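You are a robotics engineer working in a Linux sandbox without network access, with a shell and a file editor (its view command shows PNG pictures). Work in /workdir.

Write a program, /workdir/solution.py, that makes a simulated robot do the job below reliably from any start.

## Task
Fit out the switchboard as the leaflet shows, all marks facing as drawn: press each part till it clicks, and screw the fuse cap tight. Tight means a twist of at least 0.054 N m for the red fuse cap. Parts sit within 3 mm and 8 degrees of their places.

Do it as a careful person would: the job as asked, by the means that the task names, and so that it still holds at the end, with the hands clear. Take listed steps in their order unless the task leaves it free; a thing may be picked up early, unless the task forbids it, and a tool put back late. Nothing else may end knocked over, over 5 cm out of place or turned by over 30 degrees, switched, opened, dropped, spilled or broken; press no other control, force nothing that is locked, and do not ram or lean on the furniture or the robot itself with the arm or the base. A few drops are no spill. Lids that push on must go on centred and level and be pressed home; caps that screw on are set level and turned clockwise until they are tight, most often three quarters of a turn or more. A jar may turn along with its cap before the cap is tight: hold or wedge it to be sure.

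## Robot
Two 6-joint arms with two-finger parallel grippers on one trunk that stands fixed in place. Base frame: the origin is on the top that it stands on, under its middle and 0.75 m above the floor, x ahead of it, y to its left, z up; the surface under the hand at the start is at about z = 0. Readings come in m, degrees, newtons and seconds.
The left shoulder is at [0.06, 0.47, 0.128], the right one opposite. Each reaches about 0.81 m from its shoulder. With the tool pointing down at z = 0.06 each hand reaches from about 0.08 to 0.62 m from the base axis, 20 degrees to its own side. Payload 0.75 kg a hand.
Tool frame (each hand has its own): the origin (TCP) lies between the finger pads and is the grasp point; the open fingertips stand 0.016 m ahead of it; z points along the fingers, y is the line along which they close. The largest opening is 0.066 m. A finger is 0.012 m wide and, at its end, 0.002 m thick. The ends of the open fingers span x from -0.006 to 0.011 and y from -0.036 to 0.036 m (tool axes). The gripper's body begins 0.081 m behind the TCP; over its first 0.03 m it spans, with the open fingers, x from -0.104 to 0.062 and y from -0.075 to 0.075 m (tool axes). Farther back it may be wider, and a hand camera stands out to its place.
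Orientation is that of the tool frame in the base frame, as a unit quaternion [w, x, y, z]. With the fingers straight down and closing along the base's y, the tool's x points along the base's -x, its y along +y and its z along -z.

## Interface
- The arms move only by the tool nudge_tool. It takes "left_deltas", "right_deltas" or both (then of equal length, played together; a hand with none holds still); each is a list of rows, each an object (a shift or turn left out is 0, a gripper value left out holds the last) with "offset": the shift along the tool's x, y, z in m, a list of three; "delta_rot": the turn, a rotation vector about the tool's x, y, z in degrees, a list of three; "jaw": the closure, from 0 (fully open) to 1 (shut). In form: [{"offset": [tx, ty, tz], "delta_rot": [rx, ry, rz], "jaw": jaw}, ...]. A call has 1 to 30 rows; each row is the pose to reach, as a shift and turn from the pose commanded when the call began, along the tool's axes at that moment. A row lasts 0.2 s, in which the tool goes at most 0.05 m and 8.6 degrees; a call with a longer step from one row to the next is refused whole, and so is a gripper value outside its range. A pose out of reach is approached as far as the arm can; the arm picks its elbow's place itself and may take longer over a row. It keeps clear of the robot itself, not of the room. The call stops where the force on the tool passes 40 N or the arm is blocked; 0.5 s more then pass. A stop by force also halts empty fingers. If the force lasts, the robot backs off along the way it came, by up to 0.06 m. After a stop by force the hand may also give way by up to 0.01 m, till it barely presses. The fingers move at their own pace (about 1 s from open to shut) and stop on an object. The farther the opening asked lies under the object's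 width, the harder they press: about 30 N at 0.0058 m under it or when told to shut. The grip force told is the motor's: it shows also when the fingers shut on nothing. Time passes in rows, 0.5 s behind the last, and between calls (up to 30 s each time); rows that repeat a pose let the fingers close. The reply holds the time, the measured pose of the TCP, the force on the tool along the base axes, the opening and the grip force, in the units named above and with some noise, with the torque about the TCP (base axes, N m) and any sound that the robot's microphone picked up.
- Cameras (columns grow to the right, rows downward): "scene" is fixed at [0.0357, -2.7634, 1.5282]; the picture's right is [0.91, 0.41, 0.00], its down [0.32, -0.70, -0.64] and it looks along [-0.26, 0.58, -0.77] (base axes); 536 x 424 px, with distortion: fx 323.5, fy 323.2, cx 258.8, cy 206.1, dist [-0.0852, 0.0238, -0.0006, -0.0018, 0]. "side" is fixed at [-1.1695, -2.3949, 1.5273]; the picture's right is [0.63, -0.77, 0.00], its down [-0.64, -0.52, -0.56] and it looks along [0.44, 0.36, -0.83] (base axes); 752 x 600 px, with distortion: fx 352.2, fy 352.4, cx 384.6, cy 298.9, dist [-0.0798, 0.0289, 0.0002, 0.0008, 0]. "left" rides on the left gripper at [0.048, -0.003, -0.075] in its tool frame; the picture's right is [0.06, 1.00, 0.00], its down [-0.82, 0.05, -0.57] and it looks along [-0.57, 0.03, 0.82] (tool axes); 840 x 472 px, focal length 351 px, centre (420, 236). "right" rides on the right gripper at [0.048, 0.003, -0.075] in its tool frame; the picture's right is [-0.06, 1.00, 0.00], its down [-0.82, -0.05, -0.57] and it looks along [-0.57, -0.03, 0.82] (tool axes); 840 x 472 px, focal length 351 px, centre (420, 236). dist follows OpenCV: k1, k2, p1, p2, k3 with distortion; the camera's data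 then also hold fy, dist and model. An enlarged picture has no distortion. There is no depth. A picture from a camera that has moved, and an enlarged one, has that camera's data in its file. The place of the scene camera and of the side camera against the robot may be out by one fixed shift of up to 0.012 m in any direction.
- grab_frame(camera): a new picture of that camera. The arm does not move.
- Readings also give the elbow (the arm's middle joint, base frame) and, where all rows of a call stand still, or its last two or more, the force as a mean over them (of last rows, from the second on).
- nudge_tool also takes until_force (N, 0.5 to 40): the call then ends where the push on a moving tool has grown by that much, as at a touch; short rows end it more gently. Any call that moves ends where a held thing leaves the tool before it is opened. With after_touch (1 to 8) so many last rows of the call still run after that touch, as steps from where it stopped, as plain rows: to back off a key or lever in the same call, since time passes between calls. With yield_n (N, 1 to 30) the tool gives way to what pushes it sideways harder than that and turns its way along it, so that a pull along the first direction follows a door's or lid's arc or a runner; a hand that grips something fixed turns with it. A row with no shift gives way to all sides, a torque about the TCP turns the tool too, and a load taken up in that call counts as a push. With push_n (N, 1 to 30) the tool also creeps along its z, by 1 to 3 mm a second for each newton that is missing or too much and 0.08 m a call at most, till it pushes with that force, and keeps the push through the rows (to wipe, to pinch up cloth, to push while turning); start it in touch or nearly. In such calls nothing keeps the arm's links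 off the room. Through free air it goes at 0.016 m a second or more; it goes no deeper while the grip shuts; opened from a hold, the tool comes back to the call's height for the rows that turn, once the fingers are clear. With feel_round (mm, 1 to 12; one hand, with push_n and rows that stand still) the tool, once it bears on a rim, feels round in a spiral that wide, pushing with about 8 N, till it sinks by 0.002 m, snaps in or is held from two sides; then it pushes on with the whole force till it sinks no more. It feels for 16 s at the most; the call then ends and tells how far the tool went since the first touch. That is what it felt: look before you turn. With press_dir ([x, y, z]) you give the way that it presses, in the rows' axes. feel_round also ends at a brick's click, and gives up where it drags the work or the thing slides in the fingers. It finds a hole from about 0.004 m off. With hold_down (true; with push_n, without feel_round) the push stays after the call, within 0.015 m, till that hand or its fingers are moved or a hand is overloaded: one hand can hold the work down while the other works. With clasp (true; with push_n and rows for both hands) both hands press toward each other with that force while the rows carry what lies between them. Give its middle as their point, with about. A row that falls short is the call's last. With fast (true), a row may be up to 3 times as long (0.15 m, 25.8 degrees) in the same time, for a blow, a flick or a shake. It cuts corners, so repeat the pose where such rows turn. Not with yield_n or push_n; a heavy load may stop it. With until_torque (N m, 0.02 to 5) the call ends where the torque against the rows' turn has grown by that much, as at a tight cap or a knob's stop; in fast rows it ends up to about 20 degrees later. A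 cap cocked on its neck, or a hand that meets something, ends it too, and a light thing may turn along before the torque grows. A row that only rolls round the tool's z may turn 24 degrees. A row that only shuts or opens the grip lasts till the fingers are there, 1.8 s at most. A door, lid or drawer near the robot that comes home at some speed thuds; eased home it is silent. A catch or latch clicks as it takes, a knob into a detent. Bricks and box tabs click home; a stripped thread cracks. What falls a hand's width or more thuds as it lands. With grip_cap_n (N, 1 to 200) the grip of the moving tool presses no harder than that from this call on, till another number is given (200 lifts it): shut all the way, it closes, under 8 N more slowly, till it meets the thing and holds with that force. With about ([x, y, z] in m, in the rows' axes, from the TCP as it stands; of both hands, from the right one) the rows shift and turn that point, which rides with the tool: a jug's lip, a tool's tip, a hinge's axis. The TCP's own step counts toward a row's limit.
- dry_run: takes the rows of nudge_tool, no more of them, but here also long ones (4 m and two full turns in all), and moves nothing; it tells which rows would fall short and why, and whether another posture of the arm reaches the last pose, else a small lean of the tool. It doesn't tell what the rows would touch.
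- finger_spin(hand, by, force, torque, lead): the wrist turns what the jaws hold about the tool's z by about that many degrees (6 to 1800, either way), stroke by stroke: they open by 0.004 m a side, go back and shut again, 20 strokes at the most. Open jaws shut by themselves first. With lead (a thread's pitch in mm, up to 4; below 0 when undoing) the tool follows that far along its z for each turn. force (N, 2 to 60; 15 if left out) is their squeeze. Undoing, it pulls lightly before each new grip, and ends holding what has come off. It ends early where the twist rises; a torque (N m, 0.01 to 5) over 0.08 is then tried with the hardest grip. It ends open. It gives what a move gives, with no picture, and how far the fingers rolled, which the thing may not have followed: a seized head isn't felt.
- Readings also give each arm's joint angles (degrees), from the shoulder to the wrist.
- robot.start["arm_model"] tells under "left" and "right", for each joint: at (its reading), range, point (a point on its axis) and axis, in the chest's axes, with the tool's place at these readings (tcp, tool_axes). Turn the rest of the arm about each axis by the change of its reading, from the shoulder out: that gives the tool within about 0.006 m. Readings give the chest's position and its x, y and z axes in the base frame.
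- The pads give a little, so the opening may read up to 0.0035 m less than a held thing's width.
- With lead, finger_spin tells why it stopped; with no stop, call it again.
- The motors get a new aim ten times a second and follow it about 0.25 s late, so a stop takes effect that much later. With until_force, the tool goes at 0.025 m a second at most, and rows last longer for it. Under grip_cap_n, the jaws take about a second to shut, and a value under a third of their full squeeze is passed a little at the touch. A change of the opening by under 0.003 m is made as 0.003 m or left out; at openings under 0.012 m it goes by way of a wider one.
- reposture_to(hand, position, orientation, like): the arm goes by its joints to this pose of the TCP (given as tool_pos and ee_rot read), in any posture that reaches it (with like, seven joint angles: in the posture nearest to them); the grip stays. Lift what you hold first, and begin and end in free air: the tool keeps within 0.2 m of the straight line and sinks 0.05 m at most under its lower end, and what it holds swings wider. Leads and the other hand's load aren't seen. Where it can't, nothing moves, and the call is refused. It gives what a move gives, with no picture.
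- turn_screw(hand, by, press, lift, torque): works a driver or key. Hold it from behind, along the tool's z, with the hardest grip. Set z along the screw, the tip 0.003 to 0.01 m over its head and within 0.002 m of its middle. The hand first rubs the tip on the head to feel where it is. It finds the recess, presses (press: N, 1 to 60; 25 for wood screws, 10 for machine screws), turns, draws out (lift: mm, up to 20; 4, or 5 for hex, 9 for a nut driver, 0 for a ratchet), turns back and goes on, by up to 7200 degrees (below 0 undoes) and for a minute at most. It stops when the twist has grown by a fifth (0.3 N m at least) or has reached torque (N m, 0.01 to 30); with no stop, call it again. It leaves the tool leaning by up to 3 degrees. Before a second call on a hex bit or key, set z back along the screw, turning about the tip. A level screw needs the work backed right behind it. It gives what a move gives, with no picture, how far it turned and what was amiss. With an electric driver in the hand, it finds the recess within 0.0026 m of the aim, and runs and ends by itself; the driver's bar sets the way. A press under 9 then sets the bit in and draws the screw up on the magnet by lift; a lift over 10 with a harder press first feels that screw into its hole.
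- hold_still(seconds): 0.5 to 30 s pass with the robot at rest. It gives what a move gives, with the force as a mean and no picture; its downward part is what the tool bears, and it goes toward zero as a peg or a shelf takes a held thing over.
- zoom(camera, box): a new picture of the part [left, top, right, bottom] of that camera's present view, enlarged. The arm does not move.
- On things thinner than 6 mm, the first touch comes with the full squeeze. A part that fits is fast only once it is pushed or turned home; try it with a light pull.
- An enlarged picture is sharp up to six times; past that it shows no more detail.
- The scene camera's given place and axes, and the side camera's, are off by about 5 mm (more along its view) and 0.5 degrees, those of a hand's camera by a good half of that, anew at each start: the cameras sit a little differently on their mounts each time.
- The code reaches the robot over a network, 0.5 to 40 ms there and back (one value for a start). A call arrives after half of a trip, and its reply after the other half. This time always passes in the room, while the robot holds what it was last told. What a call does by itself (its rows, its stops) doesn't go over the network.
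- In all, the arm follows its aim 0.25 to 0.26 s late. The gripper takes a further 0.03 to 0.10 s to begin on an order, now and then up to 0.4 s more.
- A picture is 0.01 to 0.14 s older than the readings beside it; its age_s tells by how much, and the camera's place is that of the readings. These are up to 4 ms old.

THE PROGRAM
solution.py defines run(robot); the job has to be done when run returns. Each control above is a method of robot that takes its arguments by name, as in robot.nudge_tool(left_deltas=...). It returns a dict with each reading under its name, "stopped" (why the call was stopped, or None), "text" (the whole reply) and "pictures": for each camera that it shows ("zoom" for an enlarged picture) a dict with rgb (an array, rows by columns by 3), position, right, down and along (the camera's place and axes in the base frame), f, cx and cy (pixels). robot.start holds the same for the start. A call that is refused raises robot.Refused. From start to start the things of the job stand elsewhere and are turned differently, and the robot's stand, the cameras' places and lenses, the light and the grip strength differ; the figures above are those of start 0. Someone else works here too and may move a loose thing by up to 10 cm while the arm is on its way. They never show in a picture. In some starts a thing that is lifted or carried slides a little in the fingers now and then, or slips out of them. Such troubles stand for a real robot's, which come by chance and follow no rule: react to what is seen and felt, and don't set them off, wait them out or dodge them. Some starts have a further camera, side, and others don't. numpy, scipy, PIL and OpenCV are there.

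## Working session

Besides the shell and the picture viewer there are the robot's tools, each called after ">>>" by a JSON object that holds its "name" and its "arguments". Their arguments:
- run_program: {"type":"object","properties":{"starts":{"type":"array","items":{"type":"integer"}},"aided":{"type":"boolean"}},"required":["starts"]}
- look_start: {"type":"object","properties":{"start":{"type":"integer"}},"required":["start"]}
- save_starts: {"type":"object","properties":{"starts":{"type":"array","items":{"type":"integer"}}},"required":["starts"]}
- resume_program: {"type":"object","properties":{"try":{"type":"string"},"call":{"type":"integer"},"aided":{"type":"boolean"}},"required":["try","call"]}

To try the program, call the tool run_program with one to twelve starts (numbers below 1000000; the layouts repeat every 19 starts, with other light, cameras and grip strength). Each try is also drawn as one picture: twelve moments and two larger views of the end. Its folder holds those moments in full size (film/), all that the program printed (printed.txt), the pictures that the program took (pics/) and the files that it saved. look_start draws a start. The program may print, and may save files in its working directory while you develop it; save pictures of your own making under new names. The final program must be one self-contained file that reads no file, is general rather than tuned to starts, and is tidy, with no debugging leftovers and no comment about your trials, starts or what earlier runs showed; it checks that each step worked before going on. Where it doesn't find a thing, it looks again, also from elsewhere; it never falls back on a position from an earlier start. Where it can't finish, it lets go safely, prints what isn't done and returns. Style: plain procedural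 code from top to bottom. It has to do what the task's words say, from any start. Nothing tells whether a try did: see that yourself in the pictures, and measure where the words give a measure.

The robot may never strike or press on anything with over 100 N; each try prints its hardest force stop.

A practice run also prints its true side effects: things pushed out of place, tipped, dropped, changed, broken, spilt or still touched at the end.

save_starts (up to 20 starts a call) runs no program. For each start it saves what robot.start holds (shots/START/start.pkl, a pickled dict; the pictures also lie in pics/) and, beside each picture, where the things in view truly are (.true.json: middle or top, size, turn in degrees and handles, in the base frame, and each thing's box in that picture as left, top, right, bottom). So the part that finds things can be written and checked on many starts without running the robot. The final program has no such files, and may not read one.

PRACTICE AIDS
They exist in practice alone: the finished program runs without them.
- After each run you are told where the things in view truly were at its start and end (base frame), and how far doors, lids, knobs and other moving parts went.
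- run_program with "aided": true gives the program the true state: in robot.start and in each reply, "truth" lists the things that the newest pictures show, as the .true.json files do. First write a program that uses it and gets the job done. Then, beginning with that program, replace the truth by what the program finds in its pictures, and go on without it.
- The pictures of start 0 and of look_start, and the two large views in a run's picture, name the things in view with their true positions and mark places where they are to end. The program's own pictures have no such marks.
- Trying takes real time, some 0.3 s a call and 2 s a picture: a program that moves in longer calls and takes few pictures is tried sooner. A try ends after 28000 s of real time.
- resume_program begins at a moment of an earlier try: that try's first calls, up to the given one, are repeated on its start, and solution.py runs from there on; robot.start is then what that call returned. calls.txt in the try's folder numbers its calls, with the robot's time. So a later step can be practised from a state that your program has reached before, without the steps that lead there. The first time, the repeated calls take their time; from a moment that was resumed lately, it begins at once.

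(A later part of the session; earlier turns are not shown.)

```bash
cd /workdir && cat src/4* src/5*
```

```text
# ---------------------------------------------------------------- pictures

FINGER = np.array([  # height along the tool, span in x, inner and outer face
    [16.5, -2, 8.3, 0, 1.5], [0, -10, 11.5, 1.5, 8], [-16, -17, 14.5, 2.7, 17], [-34, -24.5, 18, 4, 25.5],
    [-47, -33, 27, 4.5, 29], [-58, -33, 27, 4.5, 30]])


def project(view, points):
    """Pixels of points given in the camera's frame."""
    return points[..., :2] / np.maximum(points[..., 2:], 1.0) * view.focal + view.centre


def pixels_of(view, points):
    return project(view, apply(inverse(view.pose), points))


def point_at(view, uv, z):
    """Where the line of sight of a pixel meets the height z."""
    ray = view.pose[:3, :3] @ np.r_[(uv - view.centre) / view.focal, 1]
    return view.pose[:3, 3] + ray * (z - view.pose[2, 3]) / ray[2]


def sample(image, uv):
    flat = uv.astype(np.float32).reshape(len(uv), -1, 2)
    values = cv2.remap(image, flat, None, cv2.INTER_LINEAR, borderMode=cv2.BORDER_REPLICATE)
    return values.reshape(uv.shape[:-1] + image.shape[2:])


def is_free(view, uv):
    """Which pixels lie in the picture and are not covered by a finger."""
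    inside = ((uv > 3) & (uv < np.array(view.free.shape[::-1]) - 4)).all(-1)
    u, v = np.moveaxis(np.where(inside[..., None], uv, 0).astype(int), -1, 0)
    return inside & (view.free[v, u] > 0)


def make_view(arm, picture):
    view = Record(image=cv2.GaussianBlur(picture["rgb"].astype(np.float32), (0, 0), 0.7), focal=picture["f"],
                  centre=np.array([picture["cx"], picture["cy"]]) - 0.5, pose=tool_pose(arm) @ arm.mount,
                  free=np.ones(picture["rgb"].shape[:2], np.uint8))
    for side in (-1, 1):
        corners = [[x, side * (arm.width / 2 + y), z + 1] for z, x0, x1, y0, y1 in FINGER
                   for x in (x0 - 1, x1 + 1) for y in (y0 - 1.5, y1 + 2.5)]
        outline = project(view, apply(inverse(arm.mount), np.array(corners)))
        cv2.fillConvexPoly(view.free, cv2.convexHull(outline.astype(np.int32)), 0)
    return view


def photograph(arm, point=None, span=None):
    """A picture of the hand camera: all of it, or an enlargement that spans so many mm round a point."""
    if point is None:
        return make_view(arm, job.robot.grab_frame(camera=arm.name)["pictures"][arm.name])
    seen = apply(inverse(tool_pose(arm) @ arm.mount), point[None])[0]
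    half = arm.size / 2 * np.clip(span * arm.focal / seen[2] / arm.size[1], 1 / 6, 0.95)
    middle = np.clip(project(arm, seen), half, arm.size - half)
    box = np.r_[middle - half, middle + half].astype(int).tolist()
    return make_view(arm, job.robot.zoom(camera=arm.name, box=box)["pictures"]["zoom"])


# ---------------------------------------------------------------- fitting shapes to edges

def ray_spans(hull, start, ray, shrink=0.0):
    """Where rays enter and leave a convex solid, in ray lengths."""
    height = start @ hull[:, :3].T - hull[:, 3] + shrink
    rate = ray @ hull[:, :3].T + 1e-12
    t = -height / rate
    return np.where(rate < 0, t, -1e9).max(-1), np.where(rate > 0, t, 1e9).min(-1)


def visible_edges(shape, eye):
    """Edge points of a shape that an eye in the shape's frame sees, and their directions."""
    sight = unit(eye - shape.points)
    a, b = (sight * shape.normal1).sum(1), (sight * shape.normal2).sum(1)
    i = np.flatnonzero(np.where(shape.smooth, a * b < 0, np.maximum(a, b) > 0.02))
    for solid in shape.solids:
        enter, leave = ray_spans(solid.hull, shape.points[i], eye - shape.points[i], 0.2)
        i = i[np.maximum(enter, 0) >= np.minimum(leave, 1)]
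    corner = shape.normal1[i] + shape.normal2[i]
    outward = unit(np.cross(shape.along[i], sight[i]))
    outward *= np.sign((outward * corner).sum(1))[:, None]
    rounded = np.where((a * b < 0)[i, None], outward, unit(corner)) - corner
    return shape.points[i] + shape.fillet[i, None] * rounded, shape.along[i]


def edge_pixels(view, shape, T):
    """Visible edge points with their pixels and the unit normals of the edges in the picture."""
    C = inverse(view.pose) @ T
    points, along = visible_edges(shape, inverse(C)[:3, 3])
    uv = project(view, apply(C, points))
    tangent = unit(project(view, apply(C, points + 0.1 * along)) - uv)
    return points, uv, tangent[:, ::-1] * [-1, 1]


def find_edges(view, shape, T, reach):
    """The four strongest steps in the picture across each expected edge point."""
    points, uv, normal = edge_pixels(view, shape, T)
    keep = is_free(view, uv)
    if keep.sum() < 12:
        return None
    points, uv, normal = points[keep], uv[keep], normal[keep]
    across = np.arange(-int(reach) - 2, int(reach) + 3)
    line = uv[:, None] + across[:, None] * normal[:, None]
    profile = sum(sample(view.image, line + k * normal[:, None, ::-1] * [1, -1]) for k in (-1.5, 0, 1.5)) / 3
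    slope = np.sqrt(((profile[:, 2:] - profile[:, :-2]) ** 2).mean(2))
    left, middle, right = slope[:, :-2], slope[:, 1:-1], slope[:, 2:]
    peak = np.where((middle >= left) & (middle > right), middle, 0)
    best = np.argsort(-peak, 1)[:, :4]
    place = across[2:-2] + 0.5 * (left - right) / np.minimum(left - 2 * middle + right, -1e-6)
    contrast = np.take_along_axis(peak / (profile[:, 2:-2].mean(2) + 25), best, 1)
    return Record(points=points, uv=uv, normal=normal, place=np.take_along_axis(place, best, 1),
                  weight=contrast ** 2 / (contrast ** 2 + 0.06 ** 2))


def match_edges(view, edges, T, spread):
    """Distance of each edge point to its best step, its weight, and how it changes with the pose."""
    world = apply(T, edges.points)
    seen = apply(inverse(view.pose), world)
    miss = edges.place - ((project(view, seen) - edges.uv) * edges.normal).sum(1)[:, None]
    weight = edges.weight / (1 + (miss / spread) ** 2) ** 2
    best = np.arange(len(miss)), weight.argmax(1)
    slope = np.c_[edges.normal, -(edges.normal * seen[:, :2]).sum(1) / seen[:, 2]]
    slope = slope * view.focal / seen[:, 2:] @ view.pose[:3, :3].T
    return miss[best], weight[best], np.c_[slope, np.radians(np.cross(world - T[:3, 3], slope))]


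def fit(views, shape, T, reaches=(8, 4, 2.5), doubt=(20,) * 6):
    """Pulls a pose onto the edges of the pictures. Gives the pose, the share of edges found, and its certainty."""
    guess, prior = T, np.diag(1 / np.square(doubt))
    for reach in reaches:
        found = [(view, find_edges(view, shape, T, 1.5 * reach)) for view in views]
        found = [(view, edges) for view, edges in found if edges]
        if not found:
            return guess, 0.0, prior
        for spread in reach * np.array([1, 0.7, 0.5, 0.5]):
            miss, weight, slope = map(np.concatenate, zip(*[match_edges(v, e, T, spread) for v, e in found]))
            weighted = slope.T * weight / spread ** 2
            certainty = weighted @ slope + prior
            T = moved(T, np.linalg.solve(certainty, weighted @ miss - prior @ difference(T, guess)))
    return T, weight.mean(), certainty


def reduced(view, scale, middle, half):
    """A smaller copy of the part of a picture round a pixel, with its edge strength in twelve directions."""
    size = (2 * np.multiply(half, scale)).astype(int).tolist()
    warp = np.c_[np.eye(2) * scale, (half - middle) * scale]
    image = cv2.warpAffine(cv2.GaussianBlur(view.image, (0, 0), 0.45 / scale), warp, size,
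                           borderMode=cv2.BORDER_REPLICATE)
    free = cv2.warpAffine(view.free, warp, size, flags=cv2.INTER_NEAREST)
    level = np.log(image + 25)
    gx, gy = cv2.Sobel(level, cv2.CV_32F, 1, 0) / 4, cv2.Sobel(level, cv2.CV_32F, 0, 1) / 4
    xx, xy, yy = (gx * gx).mean(2), (gx * gy).mean(2), (gy * gy).mean(2)
    strength, twice = (xx + yy) / (xx + yy + 0.06 ** 2) * free, np.arctan2(2 * xy, xx - yy)
    maps = np.array([cv2.GaussianBlur(strength * np.maximum(np.cos(twice - k * np.pi / 6), 0) ** 3, (0, 0), 0.8)
                     for k in range(12)])
    return Record(image=image, free=free, pose=view.pose, focal=view.focal * scale, centre=warp @ np.r_[view.centre, 1],
                  strength=strength, edges=(maps - maps.mean(0)) * free, gains=None)


def render(view, shape, T):
    """Rows, columns and paints of the pixels that a shape covers; its solids are stacked along z."""
    C = inverse(view.pose) @ T
    eye_height = inverse(C)[2, 3]
    canvas = np.zeros(view.free.shape, np.uint8)
    for solid in sorted(shape.solids, key=lambda s: -abs(s.level - eye_height)):
        outline = np.clip(16 * project(view, apply(C, solid.corners)), -1e5, 1e5).astype(np.int32)
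        cv2.fillConvexPoly(canvas, cv2.convexHull(outline), 1 + list(PAINTS).index(solid.paint), shift=4)
    v, u = np.nonzero(canvas)
    return v, u, canvas[v, u] - 1


def slide(view, shape, poses, reach):
    """Slides each pose over a reduced picture. Gives the poses at their best places, best first."""
    r = int(reach)
    maps = view.edges if view.gains is None else np.concatenate([view.edges, view.gains * 6])
    windows = np.lib.stride_tricks.sliding_window_view(np.pad(maps, ((0, 0), (2 * r, 2 * r), (2 * r, 2 * r))),
                                                       (2 * r + 1, 2 * r + 1), (1, 2))
    results = []
    for T in poses:
        _, uv, normal = edge_pixels(view, shape, T)
        direction = np.round(np.arctan2(normal[:, 1], normal[:, 0]) * 12 / np.pi).astype(int) % 12
        at = np.round(uv).astype(int) + r
        ok = ((at >= 0) & (at < windows.shape[2:0:-1])).all(1)
        total = windows[direction[ok], at[ok, 1], at[ok, 0]].sum(0)
        if view.gains is not None:
            v, u, paint = render(view, shape, T)
            some = (v % 4 == 0) & (u % 4 == 0)
            total += windows[12 + paint[some], v[some] + r, u[some] + r].sum(0)
        step = np.array(np.unravel_index(total.argmax(), total.shape))[::-1] - r
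        middle = apply(T, shape.middle[None])[0]
        target = point_at(view, pixels_of(view, middle[None])[0] + step, middle[2])
        results.append((total.max(), shift(*target - middle) @ T))
    return [T for _, T in sorted(results, key=lambda result: -result[0])]


# ---------------------------------------------------------------- keeping clear

def box(x, y, z, pose=np.eye(4)):
    """An obstacle from its spans along the axes of a pose."""
    low, high = np.array([x, y, z], float).T
    T, half = pose @ shift(*(low + high) / 2), (high - low) / 2
    return Record(to_box=inverse(T), half=half, middle=T[:3, 3], extent=abs(T[:3, :3]) @ half)


TABLE = box((-900, 900), (-900, 900), (-100, 0))
BOARD = box((-130, 180), (-440, 440), (-20, BOARD_TOP))
BOARD_FACE = box((-126, 176), (-436, 436), (BOARD_TOP - 0.1, BOARD_TOP))
CASE_BOX = box((-80, 80), (-118, 118), (0, CASE_TOP))
CLEATS = [box((-30, 30), (-133, 133), (0, 28)), box((-94, 94), (45, 95), (0, 28)), box((-94, 94), (-95, -45), (0, 28))]
LEAFLET = box((0, 200), (-250, 245), (-5, 305), shift(x=188) @ rot(Y, 26))
FIXTURES = [TABLE, BOARD, CASE_BOX, LEAFLET] + CLEATS


def hand_points(width):
    """Points on the hand in the tool's frame, each with the room it wants beyond itself."""
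    points = []
    for z in (16.5, 12, 7, 1, -6, -14, -24, -35, -47, -60, -72):
        x0, x1, y0, y1 = (np.interp(-z, -FINGER[:, 0], column) for column in FINGER[:, 1:].T)
        points += [[x, side * (width / 2 + y), z, max(0, (7 - z) * 0.07)]
                   for x in (x0, (x0 + x1) / 2, x1) for y in (y0, y1) for side in (-1, 1)]
    points += [[x, y, z, 8] for x in (-25, 18) for y in range(-75, 76, 15) for z in (-77, -98)]
    points += [[x, y, z, 9] for x, z in ((-38, -88), (44, -75), (59, -80), (-116, -120), (-106, -98), (-94, -96),
                                         (-75, -106), (-78, -138)) for y in (-18, 0, 18)]
    points += [[0, 0, z, 52] for z in (-140, -170, -200)]
    return np.array(points, float)


def distance_to(obstacles, points, room=0.0, far=40.0):
    """Least signed distance of each set of points to the obstacles, up to far."""
    flat = points.reshape(-1, 3)
    room = np.broadcast_to(room, points.shape[:-1]).ravel()
    least = np.full(len(flat), far)
    for b in obstacles:
        near = np.flatnonzero(flat[:, 2] - room < b.middle[2] + b.extent[2] + far)
        near = near[(abs(flat[near, :2] - b.middle[:2]) < b.extent[:2] + far + room[near, None]).all(1)]
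        out = abs(apply(b.to_box, flat[near])) - b.half
        gap = length(np.maximum(out, 0)) + np.minimum(out.max(1), 0) - room[near]
        least[near] = np.minimum(least[near], gap)
    return least.reshape(points.shape[:-1]).min(-1)


def boxes_of(part):
    """The larger solids of a part as obstacles."""
    return [box(*np.c_[s.corners.min(0), s.corners.max(0)], part.pose)
            for s in KINDS[part.name].shape.solids if s.z1 - s.z0 > 1]


def obstacles(but=None):
    """Fixtures, the robot's own stands, and all parts that are not in a hand."""
    base = job.arms[0].base
    stands = [box((-60, 60), (-60, 60), (-10, 130), base)]
    for arm in job.arms:
        for turn in (0, 45):
            foot = arm.base @ shift(*arm.shoulder[:2]) @ rot(Z, turn)
            stands += [box((-104, 104), (-44, 44), (-10, 22), foot), box((-44, 44), (-104, 104), (-10, 22), foot),
                       box((-58, 58), (-58, 58), (-10, 150), foot)]
    loose = [part for part in job.parts if part is not but and all(part is not arm.held for arm in job.arms)]
    return FIXTURES + stands + job.supports + [b for part in loose for b in boxes_of(part)]


def clearance(arm, q, width, things, far=40.0):
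    """Room round hand and forearm at each of the joint angles."""
    upper, fore, _, tool = links(arm, q + arm.offset)
    hand = hand_points(width)
    forearm = apply(arm.base @ fore, np.outer([150, 200, 250], UP))
    upper_arm = box((-45, 45), (-45, 45), (0, UPPER_ARM))
    return np.min([distance_to(things, apply(arm.base @ tool, hand[:, :3]), hand[:, 3], far),
                   distance_to([upper_arm], apply(inverse(upper) @ tool, hand[:, :3]), hand[:, 3], far),
                   distance_to(things, forearm, 45, far)], 0)


# ---------------------------------------------------------------- moving

HOME = np.array([0, -25, 95, 0, 95, 0.0])


def is_home(arm):
    return abs(arm.q - HOME).max() < 10


def holds(arm):
    return arm.held is not None and arm.width > arm.grip / 2


def arch(arm, q, width):
    """A path by the joints that rises high enough over everything."""
    things, s = obstacles(), np.linspace(0, 1, 31)[:, None]
    straight = arm.q + (q - arm.q) * s
    best = None
    for lift, fold in ((0, 0), (6, 0), (12, 6), (20, 5), (20, 20), (32, 15), (32, 35), (45, 45)):
        path = straight + np.sin(np.pi * s) ** 0.7 * [0, -lift, fold, 0, 0, 0] if lift else straight
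        room = clearance(arm, path, width, things)
        if arm.held:
            load = apply(tool_pose(arm, path) @ arm.in_hand, KINDS[arm.held.name].shape.corners)
            room = np.minimum(room, distance_to(things, load))
        wanted = np.minimum(25, np.minimum(room[0] + 60 * s[:, 0], room[-1] + 60 * s[::-1, 0]) - 3)
        lack = (wanted - room).max() + 100 * (not in_range(path[1:-1]).all() and lift > 0)
        if best is None or lack < best[0]:
            best = lack, path
        if lack <= 0:
            break
    return best[1]


def travel(arm, q, width=None):
    """Goes to joint angles, after parking the other arm if it may be in the way. Tells whether it got there."""
    if np.isnan(q).any():
        return False
    for other in job.arms:
        if other is not arm and arm.side * q[0] < -1 and not is_home(other):
            travel(other, HOME)
    for attempt in range(3):
        ran = follow(arm, arch(arm, q, max(arm.width, width or 0)), width=width)
        if arm.held and not holds(arm):
            return False
        if ran and abs(arm.q - q).max() < 4:
            return True
        note("   !! travel fell short", arm.q - q)
        arm.command = None
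        back_off(arm, shift(z=30) @ tool_pose(arm))
    return False


def move_straight(arm, T, speed=80.0, width=None):
    start = tool_pose(arm)
    path = joints_for(arm, np.array([moved(start, difference(T, start) * s) for s in np.linspace(0, 1, 12)]))
    if np.isnan(path).any() or abs(np.diff(path, axis=0)).max() > 40:
        return False
    return follow(arm, path, speed, width)


def back_off(arm, T):
    """Leaves a place in a straight line, also where a stop or a push has left the command unknown."""
    if arm.command is None:
        way = (inverse(tool_pose(arm)) @ T)[:3, 3]
        nudge(arm, [shift(*way * s) for s in (0.15, 0.4, 0.7, 1)])
    move_straight(arm, T)


def settle(arm, T, tolerance=0.7):
    """Nudges the joints over their friction until the tool stands at a pose."""
    goal = joints_for(arm, T)
    if np.isnan(goal).any() or arm.command is None or length(difference(T, tool_pose(arm))) > 10:
        return
    aim = goal - sag(arm, goal)
    for attempt in range(7):
        miss = difference(T @ GRIP_POINT, tool_pose(arm) @ GRIP_POINT)
        if length(miss[:3] * [1, 1, 0.5]) < tolerance and length(miss[3:]) < 1.5 or arm.force[2] > 7:
            break
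        lack = goal - arm.q
        aim = aim + 0.3 * lack
        push = aim + FRICTION * np.tanh(lack / 0.12)
        if not send(arm, np.array([push, push, aim])):
            break


def view_joints(arm, point, distance, tilts=(0, 15, 30), room=20):
    """Postures from which the camera sees a point between the fingers, and their lines of sight."""
    heading, tilt, spin = grid(np.arange(0, 360, 45), tilts, np.arange(0, 360, 30))
    line = rot(Y, -20)[:3, 2]
    T = shift(*point) @ rot(Z, heading) @ rot(Y, tilt) @ rot(Z, spin - heading) @ DOWN
    T = T @ shift(*-(arm.mount[:3, 3] + distance * line))
    q = joints_for(arm, T)
    ok = in_range(q) & (abs(q[:, 3]) < 100)
    ok[ok] = clearance(arm, q[ok], OPEN, obstacles()) > room
    return q[ok], T[ok, :3, :3] @ line


def effort(arm, q):
    """Roughly the seconds it takes to get to the joint angles."""
    turn = abs(q - arm.q)
    other = any(o is not arm and not is_home(o) for o in job.arms)
    return np.maximum(turn.max(-1), turn[..., 3:].sum(-1) * 0.7) / 36 + 3 * other


# ---------------------------------------------------------------- calibration

CALIBRATION_DOUBT = np.array([4, 3, 3, 4, 4, 4, 40, 80, 8, 0.5, 0.5, 3, 3, 3, 0.3, 0.3, 0.3])


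def sight_case(arm, view, reach):
    """Looks for the case within reach pixels of where it should be, and refines the arm's calibration."""
    guesses = [CASE]
    if reach:
        turn, rise = grid([-12, -6, 0, 6, 12], [-20, 0, 20])
        small = reduced(view, 0.25, arm.size / 2, arm.size / 2)
        best = slide(small, CASE_SHAPE, CASE @ rot(Z, turn) @ shift(z=rise), reach / 4)[:3]
        guesses = [T @ shift(y=y) for T in best for y in (0, -22.6, 22.6)]
    fits = [fit([view], CASE_SHAPE, T, (12, 8, 4, 2.5)) for T in guesses]
    T, score, certainty = max(fits, key=lambda f: f[1])
    if score < 0.55:
        return False
    spread = 4 * np.linalg.inv(certainty) + np.diag([0.2, 0.2, 0.2, 0.08, 0.08, 0.08]) ** 2
    arm.sights.append((arm.q, inverse(view.pose) @ T, np.linalg.cholesky(np.linalg.inv(spread)).T))
    q, seen, weights = map(np.array, zip(*arm.sights))

    def misfit(p):
        set_calibration(arm, p)
        miss = difference(tool_pose(arm, q) @ arm.mount @ seen, CASE)
        return np.r_[(weights @ miss[..., None]).ravel(), p / CALIBRATION_DOUBT]

    p = least_squares(misfit, arm.calibration, x_scale=CALIBRATION_DOUBT, loss="soft_l1", f_scale=2).x
    worst = abs(misfit(p)[:-17]).reshape(-1, 6).max(1)
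    if len(worst) > 3 and worst.max() > 8:
        del arm.sights[worst.argmax()]
    return True


def calibrate(arm):
    """Pictures of the case from well spread postures give the arm's errors and its place."""
    visited = []
    for attempt in range(20):
        known = len(arm.sights)
        if known >= 9:
            return True
        point = CASE[:3, 3] + [0, 30 * arm.side + (not known) * 50 * (0, 1, -1)[attempt % 3], 0]
        q, line = view_joints(arm, point, 270 if known < 2 else 210, (0, 20, 40), 38 if known < 3 else 25)
        slant = angle_between(line, -UP)
        if known:
            novelty = np.min([length((q - v) * [2, 2, 2, 1.5, 1.5, 0.6]) for v in visited], 0)
            cost = 12 * effort(arm, q) - np.minimum(novelty, 25 + 25 * known) + 1000 * (slant > 40)
        else:
            cost = slant + 0.2 * abs(q[:, 5]) + 0.2 * abs(q[:, 3])
        visited.append(q[cost.argmin()])
        travel(arm, visited[-1], OPEN)
        sight_case(arm, photograph(arm), 200 if not known else 60)
    return False
```

```bash
cd /workdir && cat src/6* src/7*
```

```text
# ---------------------------------------------------------------- recognising parts

def likeness(colours, paint):
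    """How well colours fit a paint, from 0 to 1."""
    a, b, width, dim, bright = PAINTS[paint]
    chroma, span = -np.diff(np.log(colours + 8), axis=-1) - a, np.subtract(b, a)
    off = chroma - np.clip(chroma @ span / (span @ span), 0, 1)[..., None] * span
    level = colours.mean(-1)
    shade = np.maximum(0, np.maximum(dim - level, level - bright)) / 40
    return np.exp(-0.5 * (off ** 2).sum(-1) / width ** 2) * (0.15 + 0.85 * np.exp(-0.5 * shade ** 2))


def crosses(b, eye, rays, grow=0.0):
    """Which rays from the eye meet an obstacle that is grown by so much."""
    hull = np.c_[np.vstack([np.eye(3), -np.eye(3)]), np.tile(b.half + grow, 2)]
    enter, leave = ray_spans(hull, apply(b.to_box, eye[None])[0], rays @ b.to_box[:3, :3].T)
    return np.maximum(enter, 0) < leave


def bare_likeness(eye, rays, colours):
    """How well colours fit the bare board, table or case along the rays."""
    grey = ~crosses(BOARD, eye, rays, -2) | crosses(CASE_BOX, eye, rays, 2)
    return np.maximum(likeness(colours, "wood") * crosses(BOARD, eye, rays, 3), likeness(colours, "table") * grey)


def pixel_rays(view):
    u, v = np.meshgrid(*map(np.arange, view.free.shape[::-1]))
    return np.dstack([(np.dstack([u, v]) - view.centre) / view.focal, np.ones(u.shape)]) @ view.pose[:3, :3].T


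def patch(view, point, radius):
    """The picture round a point, with what each paint gains there over the bare background."""
    k = scale_at(view, point)
    spot = reduced(view, 1.3 / k, pixels_of(view, point[None])[0], np.full(2, radius * k))
    bare = np.log(bare_likeness(view.pose[:3, 3], pixel_rays(spot), spot.image) + 0.12)
    spot.gains = np.float32([(np.log(likeness(spot.image, paint) + 0.02) - bare) * spot.free / 17 for paint in PAINTS])
    return spot


def paint_evidence(spot, shape, T):
    v, u, paint = render(spot, shape, T)
    return spot.gains[paint, v, u].sum()


def scale_at(view, point):
    """Pixels per mm."""
    return view.focal / length(point - view.pose[:3, 3])


def edge_evidence(view, shape, T):
    """Edges found less edges missed, in mm, and the share found."""
    spread = max(1.2, 0.35 * scale_at(view, T[:3, 3]))
    edges = find_edges(view, shape, T, 2 * spread)
    if not edges:
        return 0.0, 0.0
    weight = match_edges(view, edges, T, spread)[1]
    return 1.5 * (weight - 0.3).sum(), weight.mean()


def fit_part(view, shape, T, coarse=2.0, flat=False):
    """Fits a part that lies flat on something, or one that is free to tilt."""
    k = scale_at(view, T[:3, 3])
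    reaches = [max(2.0, k * r) for r in (4, 2, 1, 0.5) if r <= coarse]
    return fit([view], shape, T, reaches, [5, 5, 0.2, 0.2, 0.2, 15] if flat else [5, 5, 2, 8, 8, 15])[0]


def ground_at(points):
    """Height of the fixed surface under points."""
    level = np.zeros(points.shape[:-1])
    for b in (BOARD, CASE_BOX):
        level[(abs(points[..., :2] - b.middle[:2]) < b.half[:2]).all(-1)] = b.middle[2] + b.half[2]
    return level


ANY_TURN = rot(Z, np.arange(0, 360, 15))
PATTERNS = [  # family, shape to search with, the paint that calls for it, its roll when it lies on its side
    ("narrow", make_shape(housing(NARROW, "white")), None, 84), ("wide", make_shape(housing(WIDE, "white")), None, 84),
    ("narrow", make_shape(housing(NARROW, "white") + [block(35, 17, 12, 14.2, "white", fillet=0.9)]), "red", 84),
    ("narrow", make_shape(housing(NARROW, "white") + [block(35, 17, 12, 14.2, "red", fillet=0.9)]), "red", 84),
    ("narrow", KINDS["charging port"].shape, "blue", 84), ("narrow", KINDS["bell push"].shape, "green", 84),
    ("narrow", KINDS["fuse holder"].shape, "black", 90),
    ("knob", make_shape([disc(28, 0, 16, "blue", fillet=0.8)]), "blue", 90),
    ("cap", KINDS["fuse cap"].shape, "red", 90),
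    ("link", KINDS["fuse link"].shape, None, 90), ("stand", KINDS["link in its stand"].shape, None, 0)]


def ways_to_lie(family, shape, side, eye, point):
    """Groups of poses on the line of sight to a point, each with whether the part then lies flat."""
    square = family in ("narrow", "wide")
    ring = point + np.c_[np.cos(np.arange(8) * np.pi / 4), np.sin(np.arange(8) * np.pi / 4), np.zeros(8)] * 22
    levels = np.unique(ground_at(ring))

    def poses(leans, level, rise=0):
        yaw, pitch, roll = np.array([(yaw, pitch, roll) for pitch, roll in leans for yaw in range(0, 360, 15)
                                     if yaw < (360 if square and (pitch or roll % 180) else 180)
                                     and (square or roll or not yaw)]).T
        T = rot(Z, yaw) @ rot(Y, pitch) @ rot(X, roll) @ shift(*-shape.middle)
        z = level + rise - apply(T, shape.corners)[..., 2].min(-1)
        return shift(*(eye + np.outer((z - eye[2]) / (point[2] - eye[2]), point - eye)).T) @ T

    if family in ("link", "stand"):
        return [(poses([(0, side)], level), True) for level in levels]
    flat = [(0, 0), (0, side)] + [(0, 180)] * square
    leaning = [(0, 42), (0, 65), (0, 105), (0, 125), (17, 88), (-17, 88), (75, 0)] if square \
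        else [(0, 33), (0, 62), (0, 118), (0, 147)]
    return [(poses([lean], level), True) for lean in flat for level in levels] + [(poses(leaning, levels[0]), False)]


def variants(family):
    """The parts of a family, each in the ways round that its outline can't tell apart."""
    turns = {"narrow": rot(Z, [0, 180]), "wide": rot(Z, [0, 90, 180, 270]),
             "knob": [*ANY_TURN, *shift(z=16) @ rot(X, 180) @ ANY_TURN]}.get(family, [np.eye(4)])
    return [(name, turn) for name, kind in KINDS.items() if kind.family == family
            for turn in turns[:1 if kind.symmetry == 2 else None]]


def middle_of(part):
    return apply(part.pose, KINDS[part.name].shape.middle[None])[0]


def weigh(view, spot, family, T, flat, trials=3):
    """Fits the likeliest parts of a family at about a pose. Gives them, the best first."""
    options = []
    for name, turn in variants(family):
        shape = KINDS[name].shape
        options.append(Record(name=name, pose=T @ turn, flat=flat, evidence=paint_evidence(spot, shape, T @ turn)
                              + edge_evidence(view, shape, T @ turn)[0]))
    options.sort(key=lambda o: -o.evidence)
    if family == "knob":
        options = [options[0], next(o for o in options if o.pose[:3, 2] @ options[0].pose[:3, 2] < 0)]
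    for option in options[:trials]:
        shape = KINDS[option.name].shape
        option.pose = fit_part(view, shape, option.pose, 1, flat)
        edges, option.share = edge_evidence(view, shape, option.pose)
        option.evidence = paint_evidence(spot, shape, option.pose) + edges
    return sorted(options[:trials], key=lambda o: -o.evidence) + options[trials:]


def unlikeliness(shape, T, flat):
    """Counts against a pose in which a part would lean, hover, or stick in something."""
    points = apply(T, shape.points)
    gap = distance_to([TABLE, BOARD, CASE_BOX], points)
    on_step = np.ptp(ground_at(points)) > 0
    return min(60, 2 * gap ** 2) + (0 if flat else 12 if on_step else 40)


def cap_way_round(view, T, known):
    """The cap's pose with z toward its closed end, which lacks the dark hole."""
    eye = apply(inverse(T), view.pose[:3, 3][None])[0]
    end = 24 * UP * (eye[2] > 12)
    if abs(unit(eye - end)[2]) > 0.18:
        rings = apply(T, end + ANY_TURN[:, :3, 0] * np.array([4.5, 7.9])[:, None, None])
        inner, outer = np.log(sample(view.image, pixels_of(view, rings)).mean(-1) + 5)
        right = (np.median(abs(outer - inner)) < 0.065) == (eye[2] > 12)
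    else:
        right = not known or T[:3, 2] @ known.pose[:3, 2] > 0
    return T if right else T @ shift(z=24) @ rot(X, 180)


def recognise(view, point, reach=14, known=None):
    """The part that best explains the picture near a point, or None. A known part narrows the search."""
    spot = patch(view, point, 34 + reach)
    guesses = []

    def guess(family, shape, T, flat):
        T = fit_part(view, shape, T, 2, flat)
        evidence = edge_evidence(view, shape, T)[0] + paint_evidence(spot, shape, T)
        return evidence - unlikeliness(shape, T, flat), family, T, flat

    for family, shape, paint, side in PATTERNS:
        if known and family.replace("stand", "link") != KINDS[known.name].family:
            continue
        if not paint or (spot.gains[list(PAINTS).index(paint)] > 0.08).sum() >= 25:
            found = [guess(family, shape, T, flat)
                     for poses, flat in ways_to_lie(family, shape, side, view.pose[:3, 3], point)
                     for T in slide(spot, shape, poses, 1.3 * reach)[:2 if flat else 5]]
            guesses += sorted(found, key=lambda f: -f[0])[:2]
    guesses.sort(key=lambda g: -g[0])
    guesses = [g for g in guesses[:4] if g[0] > guesses[0][0] - 120]
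    if known:
        guesses.append(guess(KINDS[known.name].family, KINDS[known.name].shape, known.pose, known.flat))
    results = [weigh(view, spot, *g[1:]) for g in guesses]
    options = max(results, key=lambda r: r[0].evidence - unlikeliness(KINDS[r[0].name].shape, r[0].pose, r[0].flat))
    part = options[0]
    part.in_stand = part.name == "link in its stand"
    if part.in_stand:
        part.name = "fuse link"
    if part.name == "fuse cap":
        part.pose = cap_way_round(view, part.pose, known)
    part.doubts = {o.name: part.evidence - o.evidence for o in reversed(options)}
    return part if part.evidence > (15 if part.name == "fuse link" else 45) and part.share > 0.33 else None


# ---------------------------------------------------------------- searching the bench

AREA = np.stack(np.meshgrid(np.arange(-260.0, 290, 2), np.arange(-610.0, 520, 2), 20.0, indexing="ij"), -1)[:, :, 0]


def look_at(point, distance, span=None, sight=-UP):
    """A picture of a point by the hand that gets there most easily, as near to a line of sight as it can."""
    options = []
    for arm in job.arms:
        q, line = view_joints(arm, point, distance, (0, 15, 30, 45))
        if len(q) and not arm.held:
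            cost = effort(arm, q) + 0.15 * angle_between(line, sight) + (not span) * 6 * abs(tool_pose(arm, q)[:, 0, 1])
            options.append((cost.min() + 3 * (arm.side * (point[1] - arm.base[1, 3]) < -60), arm, q[cost.argmin()]))
    if not options:
        return None
    _, arm, q = min(options, key=lambda option: option[0])
    travel(arm, q, OPEN)
    return photograph(arm, point, span) if span else photograph(arm)


def clues(view):
    """Where a picture shows edges or colours that nothing known accounts for, and how far it can be trusted."""
    half = np.array(view.free.shape[::-1]) / 2
    small = reduced(view, 0.5, half, half)
    eye, rays = view.pose[:3, 3], pixel_rays(small)
    open_ground = small.free > 0
    for b in obstacles():
        if b is not TABLE and b is not BOARD:
            open_ground &= ~crosses(b, eye, rays, 4)
    rim = crosses(BOARD, eye, rays, 4) & ~crosses(BOARD_FACE, eye, rays)
    odd = cv2.erode(np.float32(bare_likeness(eye, rays, small.image) < 0.2), np.ones((3, 3)))
    clue = np.maximum(odd, np.clip((small.strength - 0.7) / 0.15, 0, 1) * ~rim)
    uv = pixels_of(small, AREA)
    sight = eye - AREA
    trust = is_free(small, uv) * np.clip(unit(sight)[..., 2] - 0.6, 0, 1) * (length(sight) < 450)
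    return sample(np.float32(clue * open_ground), uv) * trust, sample(np.float32(open_ground), uv) * trust


def clue_map(views):
    clue, trust = np.sum([clues(view) for view in views], 0)
    return cv2.morphologyEx(np.float32(clue / (trust + 0.03)), cv2.MORPH_CLOSE,
                            cv2.getStructuringElement(cv2.MORPH_ELLIPSE, (9, 9)))


def footprint(part, margin):
    """The cells of the area that a part covers."""
    corners = apply(part.pose, KINDS[part.name].shape.corners)[:, :2]
    cells = cv2.convexHull(((corners - AREA[0, 0, :2]) / 2)[:, ::-1].round().astype(np.int32))
    mask = cv2.fillConvexPoly(np.zeros(AREA.shape[:2], np.uint8), cells, 1)
    return cv2.polylines(mask, [cells], True, 1, int(margin)) > 0


def family_of(part):
    return KINDS[part.name].family


def loose_parts():
    return [part for part in job.parts if part.seat is None]


def parts_near(point, reach):
    """The loose parts within reach of a point, the nearest first."""
    gaps = [(length((middle_of(part) - point)[:2]), i, part) for i, part in enumerate(loose_parts())]
    return [part for gap, _, part in sorted(gaps) if gap < reach]


def forget(parts):
    job.parts = [part for part in job.parts if all(part is not other for other in parts)]


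def convincing(part, slack):
    least = {"wide": 0.65, "narrow": 0.55, "knob": 0.55}
    return part is not None and part.share > least.get(family_of(part), 0.45) - slack


def add_part(part):
    """Enters a part that was seen, in place of any that was thought to lie there."""
    if part.name == "cover":
        job.supports.append(box((-88, 88), (-118, 118), (-26, 0), part.pose))
    if part.name == "fuse link" and part.in_stand:
        job.supports.append(box((-9, 9), (-9, 9), (-16, -4), part.pose))
    forget([other for other in loose_parts() if length(middle_of(other) - middle_of(part)) < 14])
    part.seat = None
    job.parts.append(part)


def locate_cover(views, known=None):
    """The cover where the pictures show it best, or None. The case has the same outline and is ruled out."""
    shape, guesses = KINDS["cover"].shape, []
    for view in views:
        half = np.array(view.free.shape[::-1]) / 2
        poses = shift(*point_at(view, half, 24)) @ rot(Z, np.arange(0, 180, 6))
        for T in slide(reduced(view, 0.2, half, half), shape, poses, 50)[:2]:
            T = fit([view], shape, T, (16, 8, 4))[0]
            guesses.append((edge_evidence(view, shape, T)[0] - 1e4 * (length(T[:2, 3]) < 100), T))
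    best = max(guesses, key=lambda guess: guess[0])[1]
    fits = [fit(views, shape, best @ shift(x, y)) for x, y in ((0, 0), (0, 27), (0, -27), (18, 0), (-18, 0))]
    fits = [f for f in fits if length(f[0][:2, 3]) > 100] + ([fit(views, shape, known.pose)] if known else [])
    T, share, _ = max(fits, key=lambda f: f[1], default=(None, 0, None))
    return Record(name="cover", pose=T, flat=False, doubts={"cover": 0}, share=share) if share > 0.4 else None


def search(points, slack):
    """Looks over the bench at some points, then closely at every spot that is not accounted for.

    Each search looks from a new side. The more slack, the fainter the clues and fits that count."""
    aside = rot(Z, 137 * job.searches)[:3, 0] * (job.searches > 0)
    job.searches += 1
    views = [view for view in (look_at(point + 30 * aside, 260) for point in points) if view]
    if not views:
        return
    cover = None if any(part.name == "cover" for part in job.parts) else locate_cover(views)
    if convincing(cover, slack):
        add_part(cover)
        note("found cover", cover.pose[:3, 3], cover.share)
    clue, last = clue_map(views), points[-1]
    for part in loose_parts():
        clue[footprint(part, 7)] = 0
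    for attempt in range(40):
        heat = cv2.GaussianBlur(clue, (0, 0), 5)
        peaks = AREA[(heat >= cv2.dilate(heat, np.ones((11, 11)))) & (heat > max(0.15, 0.3 - slack / 2))]
        if not len(peaks):
            break
        last = peaks[length(peaks - last).argmin()]
        view = look_at(last, 160, 100, 0.3 * aside - UP)
        part = view and recognise(view, last, 18)
        note_seen("found" if convincing(part, slack) else "clue", last, view, part)
        if convincing(part, slack):
            add_part(part)
            clue[footprint(part, 9) | (length(AREA - last) < 8)] = 0
        else:
            clue[length(AREA - last) < 22] = 0


def search_bench(slack):
    rows = enumerate((-480, -240, 0, 240))
    search([np.array([x, y, 20.0]) for k, y in rows for x in (-150, -30, 90, 200)[::(-1) ** k]], slack)


def search_near(point, slack):
    """Forgets what was known round a point and looks there anew."""
    note("search near", point)
    forget(parts_near(point, 45))
    search([np.r_[point[:2] + 60 * rot(Z, turn)[:2, 0], 20] for turn in (0, 120, 240)], slack)


# ---------------------------------------------------------------- choosing grasps

def fan(contact, closing, leans, width, cost=0.0):
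    """Grasps that close along the y axis of a frame and lean about it; lean 0 comes from its top."""
    return [(shift(*contact) @ closing @ rot(Y, lean) @ DOWN @ inverse(GRIP_POINT), width, cost, abs(lean))
            for lean in leans]


def make_grip(fans, turns, rests):
    """The grasps of a family, the turns that leave its outline the same, and the ways to set it down."""
    poses, widths, costs, leans = map(np.array, zip(*sum(fans, [])))
    return Record(poses=poses, widths=widths, costs=costs, leans=leans, turns=np.array(turns), rests=np.array(rests))


ENDS, SIDES, FACES = rot(Z, 90), np.eye(4), rot(X, 90)
ALL_ROUND = range(-180, 180, 6)
FROM_BELOW = [lean for lean in ALL_ROUND if abs(lean) >= 114]
GRIPS = {
    "narrow": make_grip([fan((0, 0, 6.5), ENDS, ALL_ROUND, 45), fan((0, 0, -9), ENDS, FROM_BELOW, 36, 1),
                         fan((0, 0, 6.5), SIDES, range(-36, 37, 12), NARROW, 4),
                         fan((12, 0, 6), SIDES, range(42, 139, 12), NARROW, 4),
                         fan((0, 0, -9), SIDES, range(-180, -140, 12), 19, 4),
                         fan((0, 0, -2), FACES, range(-180, 180, 15), 33, 8)],
                        rot(Z, [0, 180]), rot(X, [0, 84, -84, 180])),
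    "wide": make_grip([fan((0, 0, 6.5), ENDS, ALL_ROUND, 45), fan((0, 0, -9), ENDS, FROM_BELOW, 39, 1)],
                      rot(Z, [0, 90, 180, 270]), rot(X, [0, 84, -84])),
    "knob": make_grip([fan((0, 0, 8), SIDES, ALL_ROUND, 28), fan((9, 0, 8), FACES, range(60, 121, 15), 16, 8)],
                      ANY_TURN, rot(Y, [0, 90, -90])),
    "cap": make_grip([fan((0, 0, 13), SIDES, ALL_ROUND, 20), fan((0, 0, 12), FACES, range(60, 121, 15), 24, 6)],
                     ANY_TURN, rot(Y, [0, 90, -90])),
    "link": make_grip([fan((0, 0, 10), SIDES, range(-96, 97, 6), 6)],
                      [*ANY_TURN, *ANY_TURN @ rot(X, 180)], rot(Y, [90, -90])),
    "cover": make_grip([fan((0, 0, 8.5), ENDS, range(-12, 13, 6), 32)], rot(Z, [0, 180]), [np.eye(4)])}
STANDOFF, PLAY = 45.0, 14.0


def strain(arm, T):
    """What it costs to work at tool poses: their slant and an awkward posture; infinite out of reach."""
    q, behind, above = (joints_for(arm, P) for P in (T, T @ shift(z=-STANDOFF), shift(z=STANDOFF + 8) @ T))
    slant = angle_between(T[..., :3, 2], -UP)
    cost = (slant / 30) ** 2 + (np.maximum(slant - 48, 0) / 5) ** 2 + (np.maximum(45 - q[..., 2], 0) / 12) ** 2 \
        + (np.maximum(35 - q[..., 4], 0) / 10) ** 2 + (q[..., 3] / 90) ** 2 + (q[..., 5] / 170) ** 4
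    return np.where(in_range(q) & in_range(behind) & in_range(above) & (slant < 64), cost, np.inf)


def crowding(room):
    return np.where(room > -3, np.maximum(3.0 - room, 0) ** 3 / 2, np.inf)


def working_cost(arm, T, widths, things, plays=(PLAY, PLAY / 2)):
    """The strain at tool poses and the cost of coming close to things there; also how wide to open."""
    cost = strain(arm, T)
    widths = np.broadcast_to(widths, cost.shape)
    opening = widths.astype(float)
    for width in np.unique(widths[np.isfinite(cost)]):
        chosen = np.isfinite(cost) & (widths == width)
        q = joints_for(arm, T[chosen][:, None] @ shift(z=[0, -15, -STANDOFF]))
        costs = [crowding(clearance(arm, q, width + play, things, 4).min(-1)) + 5 * i for i, play in enumerate(plays)]
        cost[chosen] += np.min(costs, 0)
        opening[chosen] += np.array(plays)[np.argmin(costs, 0)]
    return cost, opening


def rest_poses(part):
    """Poses in which a part can be set down on free, level ground within easy reach."""
    shape, rests = KINDS[part.name].shape, GRIPS[family_of(part)].rests
    spots = np.c_[np.transpose(grid(np.arange(-230, 121, 15.0), np.arange(-400, 401, 15.0))), np.zeros(24 * 54)]
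    spots[:, 2] = ground_at(spots)
    level = np.ptp(ground_at(spots[:, None] + 30 * rot(Z, np.arange(0, 360, 45))[:, :3, 0]), axis=1) == 0
    things = [b for b in obstacles(but=part) if b is not TABLE and b is not BOARD]
    room = distance_to(things, spots[:, None] + 15 * UP, far=75)
    chosen = []
    for side in (-1, -1, 0, 0, 1, 1):
        ideal = job.arms[0].base[:3, 3] + [185 + 45 * abs(side), 210 * side, 0]
        cost = length(spots - ideal) + 4 * (75 - room) + 1e4 * (~level | (room < 40) | (spots[:, 2] > BOARD_TOP))
        chosen.append(spots[(cost + sum(1e3 * (length(spots - c) < 50) for c in chosen)).argmin()])
    lying = [shift(z=-apply(T, shape.corners)[:, 2].min()) @ T for T in rests @ shift(*-shape.middle)]
    return np.array([shift(*spot) @ rot(Z, yaw) @ T for spot in chosen for yaw in range(0, 360, 20) for T in lying])


def like_poses(name, T):
    symmetry = KINDS[name].symmetry
    turns = rot(Z, np.arange(0, 360, 360 / symmetry)) if symmetry else GRIPS[KINDS[name].family].turns
    return T @ turns


def shunning(T):
    """What it costs to repeat a grasp that has failed."""
    return sum(15.0 * ((length(T[..., :3, 3] - failed[:3, 3]) < 15) & (T[..., :3, 2] @ failed[:3, 2] > 0.97)
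                       & (abs(T[..., :3, 1] @ failed[:3, 1]) > 0.9)) for failed in job.failures)


def plan_move(part, goal):
    """The grasp to take a part with, and its next pose: the goal, or a rest from which a better grasp is had."""
    grip, things = GRIPS[family_of(part)], obstacles(but=part)
    grasps, goals, rests = grip.turns[:, None] @ grip.poses, like_poses(part.name, goal), rest_poses(part)
    upright = (grip.leans <= (54 if part.name == "fuse link" else 12)) & (grip.costs == 0)
    picking, opening = np.stack([working_cost(arm, part.pose @ grasps, grip.widths, things) for arm in job.arms], 1)
    picking += grip.costs + shunning(part.pose @ grasps)
    fitting = np.full((2, len(goals), *grasps.shape[:2]), np.inf)
    fitting[..., upright] = (grip.leans[upright] / 8) ** 2 + np.array([
        2 * working_cost(arm, goals[:, None, None] @ grasps[:, upright], grip.widths[upright], things, [4])[0]
        for arm in job.arms])
    at_rest = rests[:, None] @ grip.poses
    resting = np.array([strain(arm, at_rest) for arm in job.arms]) + ground_cost(at_rest, rests, grip) + grip.costs
    finish, checked = fitting.min((1, 2)), set()
    while True:
        holding = finish
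        for step in range(3):
            onward = (resting + holding[:, None]).min((0, 2)) + 12
            holding = np.minimum(finish, (resting + onward[:, None]).min(1))
        relaying = resting + onward[:, None]
        total = picking + np.minimum(fitting.min(1), relaying.min(1)[:, None])
        a, t, g = np.unravel_index(total.argmin(), total.shape)
        if not np.isfinite(total[a, t, g]):
            return None
        move = Record(arm=job.arms[a], grasp=grasps[t, g], width=grip.widths[g], opening=opening[a, t, g],
                      origin=part.pose, final=fitting[a, :, t, g].min() <= relaying[a, :, g].min())
        if move.final:
            move.target = goals[fitting[a, :, t, g].argmin()]
            return move
        move.target, stops = rests[relaying[a, :, g].argmin()] @ inverse(grip.turns[t]), []
        while not stops or len(stops) < 8 and holding[a, g] < finish[a, g]:
            p = relaying[a, :, g].argmin()
            stops.append((a, p))
            a, g = np.unravel_index((resting[:, p] + holding).argmin(), holding.shape)
            stops.append((a, p))
        if checked.issuperset(stops):
            return move
        for a, p in set(stops) - checked:
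            resting[a, p] = working_cost(job.arms[a], at_rest[p], grip.widths, things)[0] + grip.costs
        checked.update(stops)


def ground_cost(T, rests, grip):
    """What it costs to come close to the ground with each grasp at each rest."""
    count = len(grip.rests)
    hands = np.array([hand_points(min(width + PLAY, OPEN)) for width in grip.widths])
    height = (apply(T[:count], hands[..., :3])[..., 2] - hands[..., 3]).min(-1) - ground_at(rests[:1, :3, 3])
    return np.tile(crowding(height), (len(rests) // count, 1))
```

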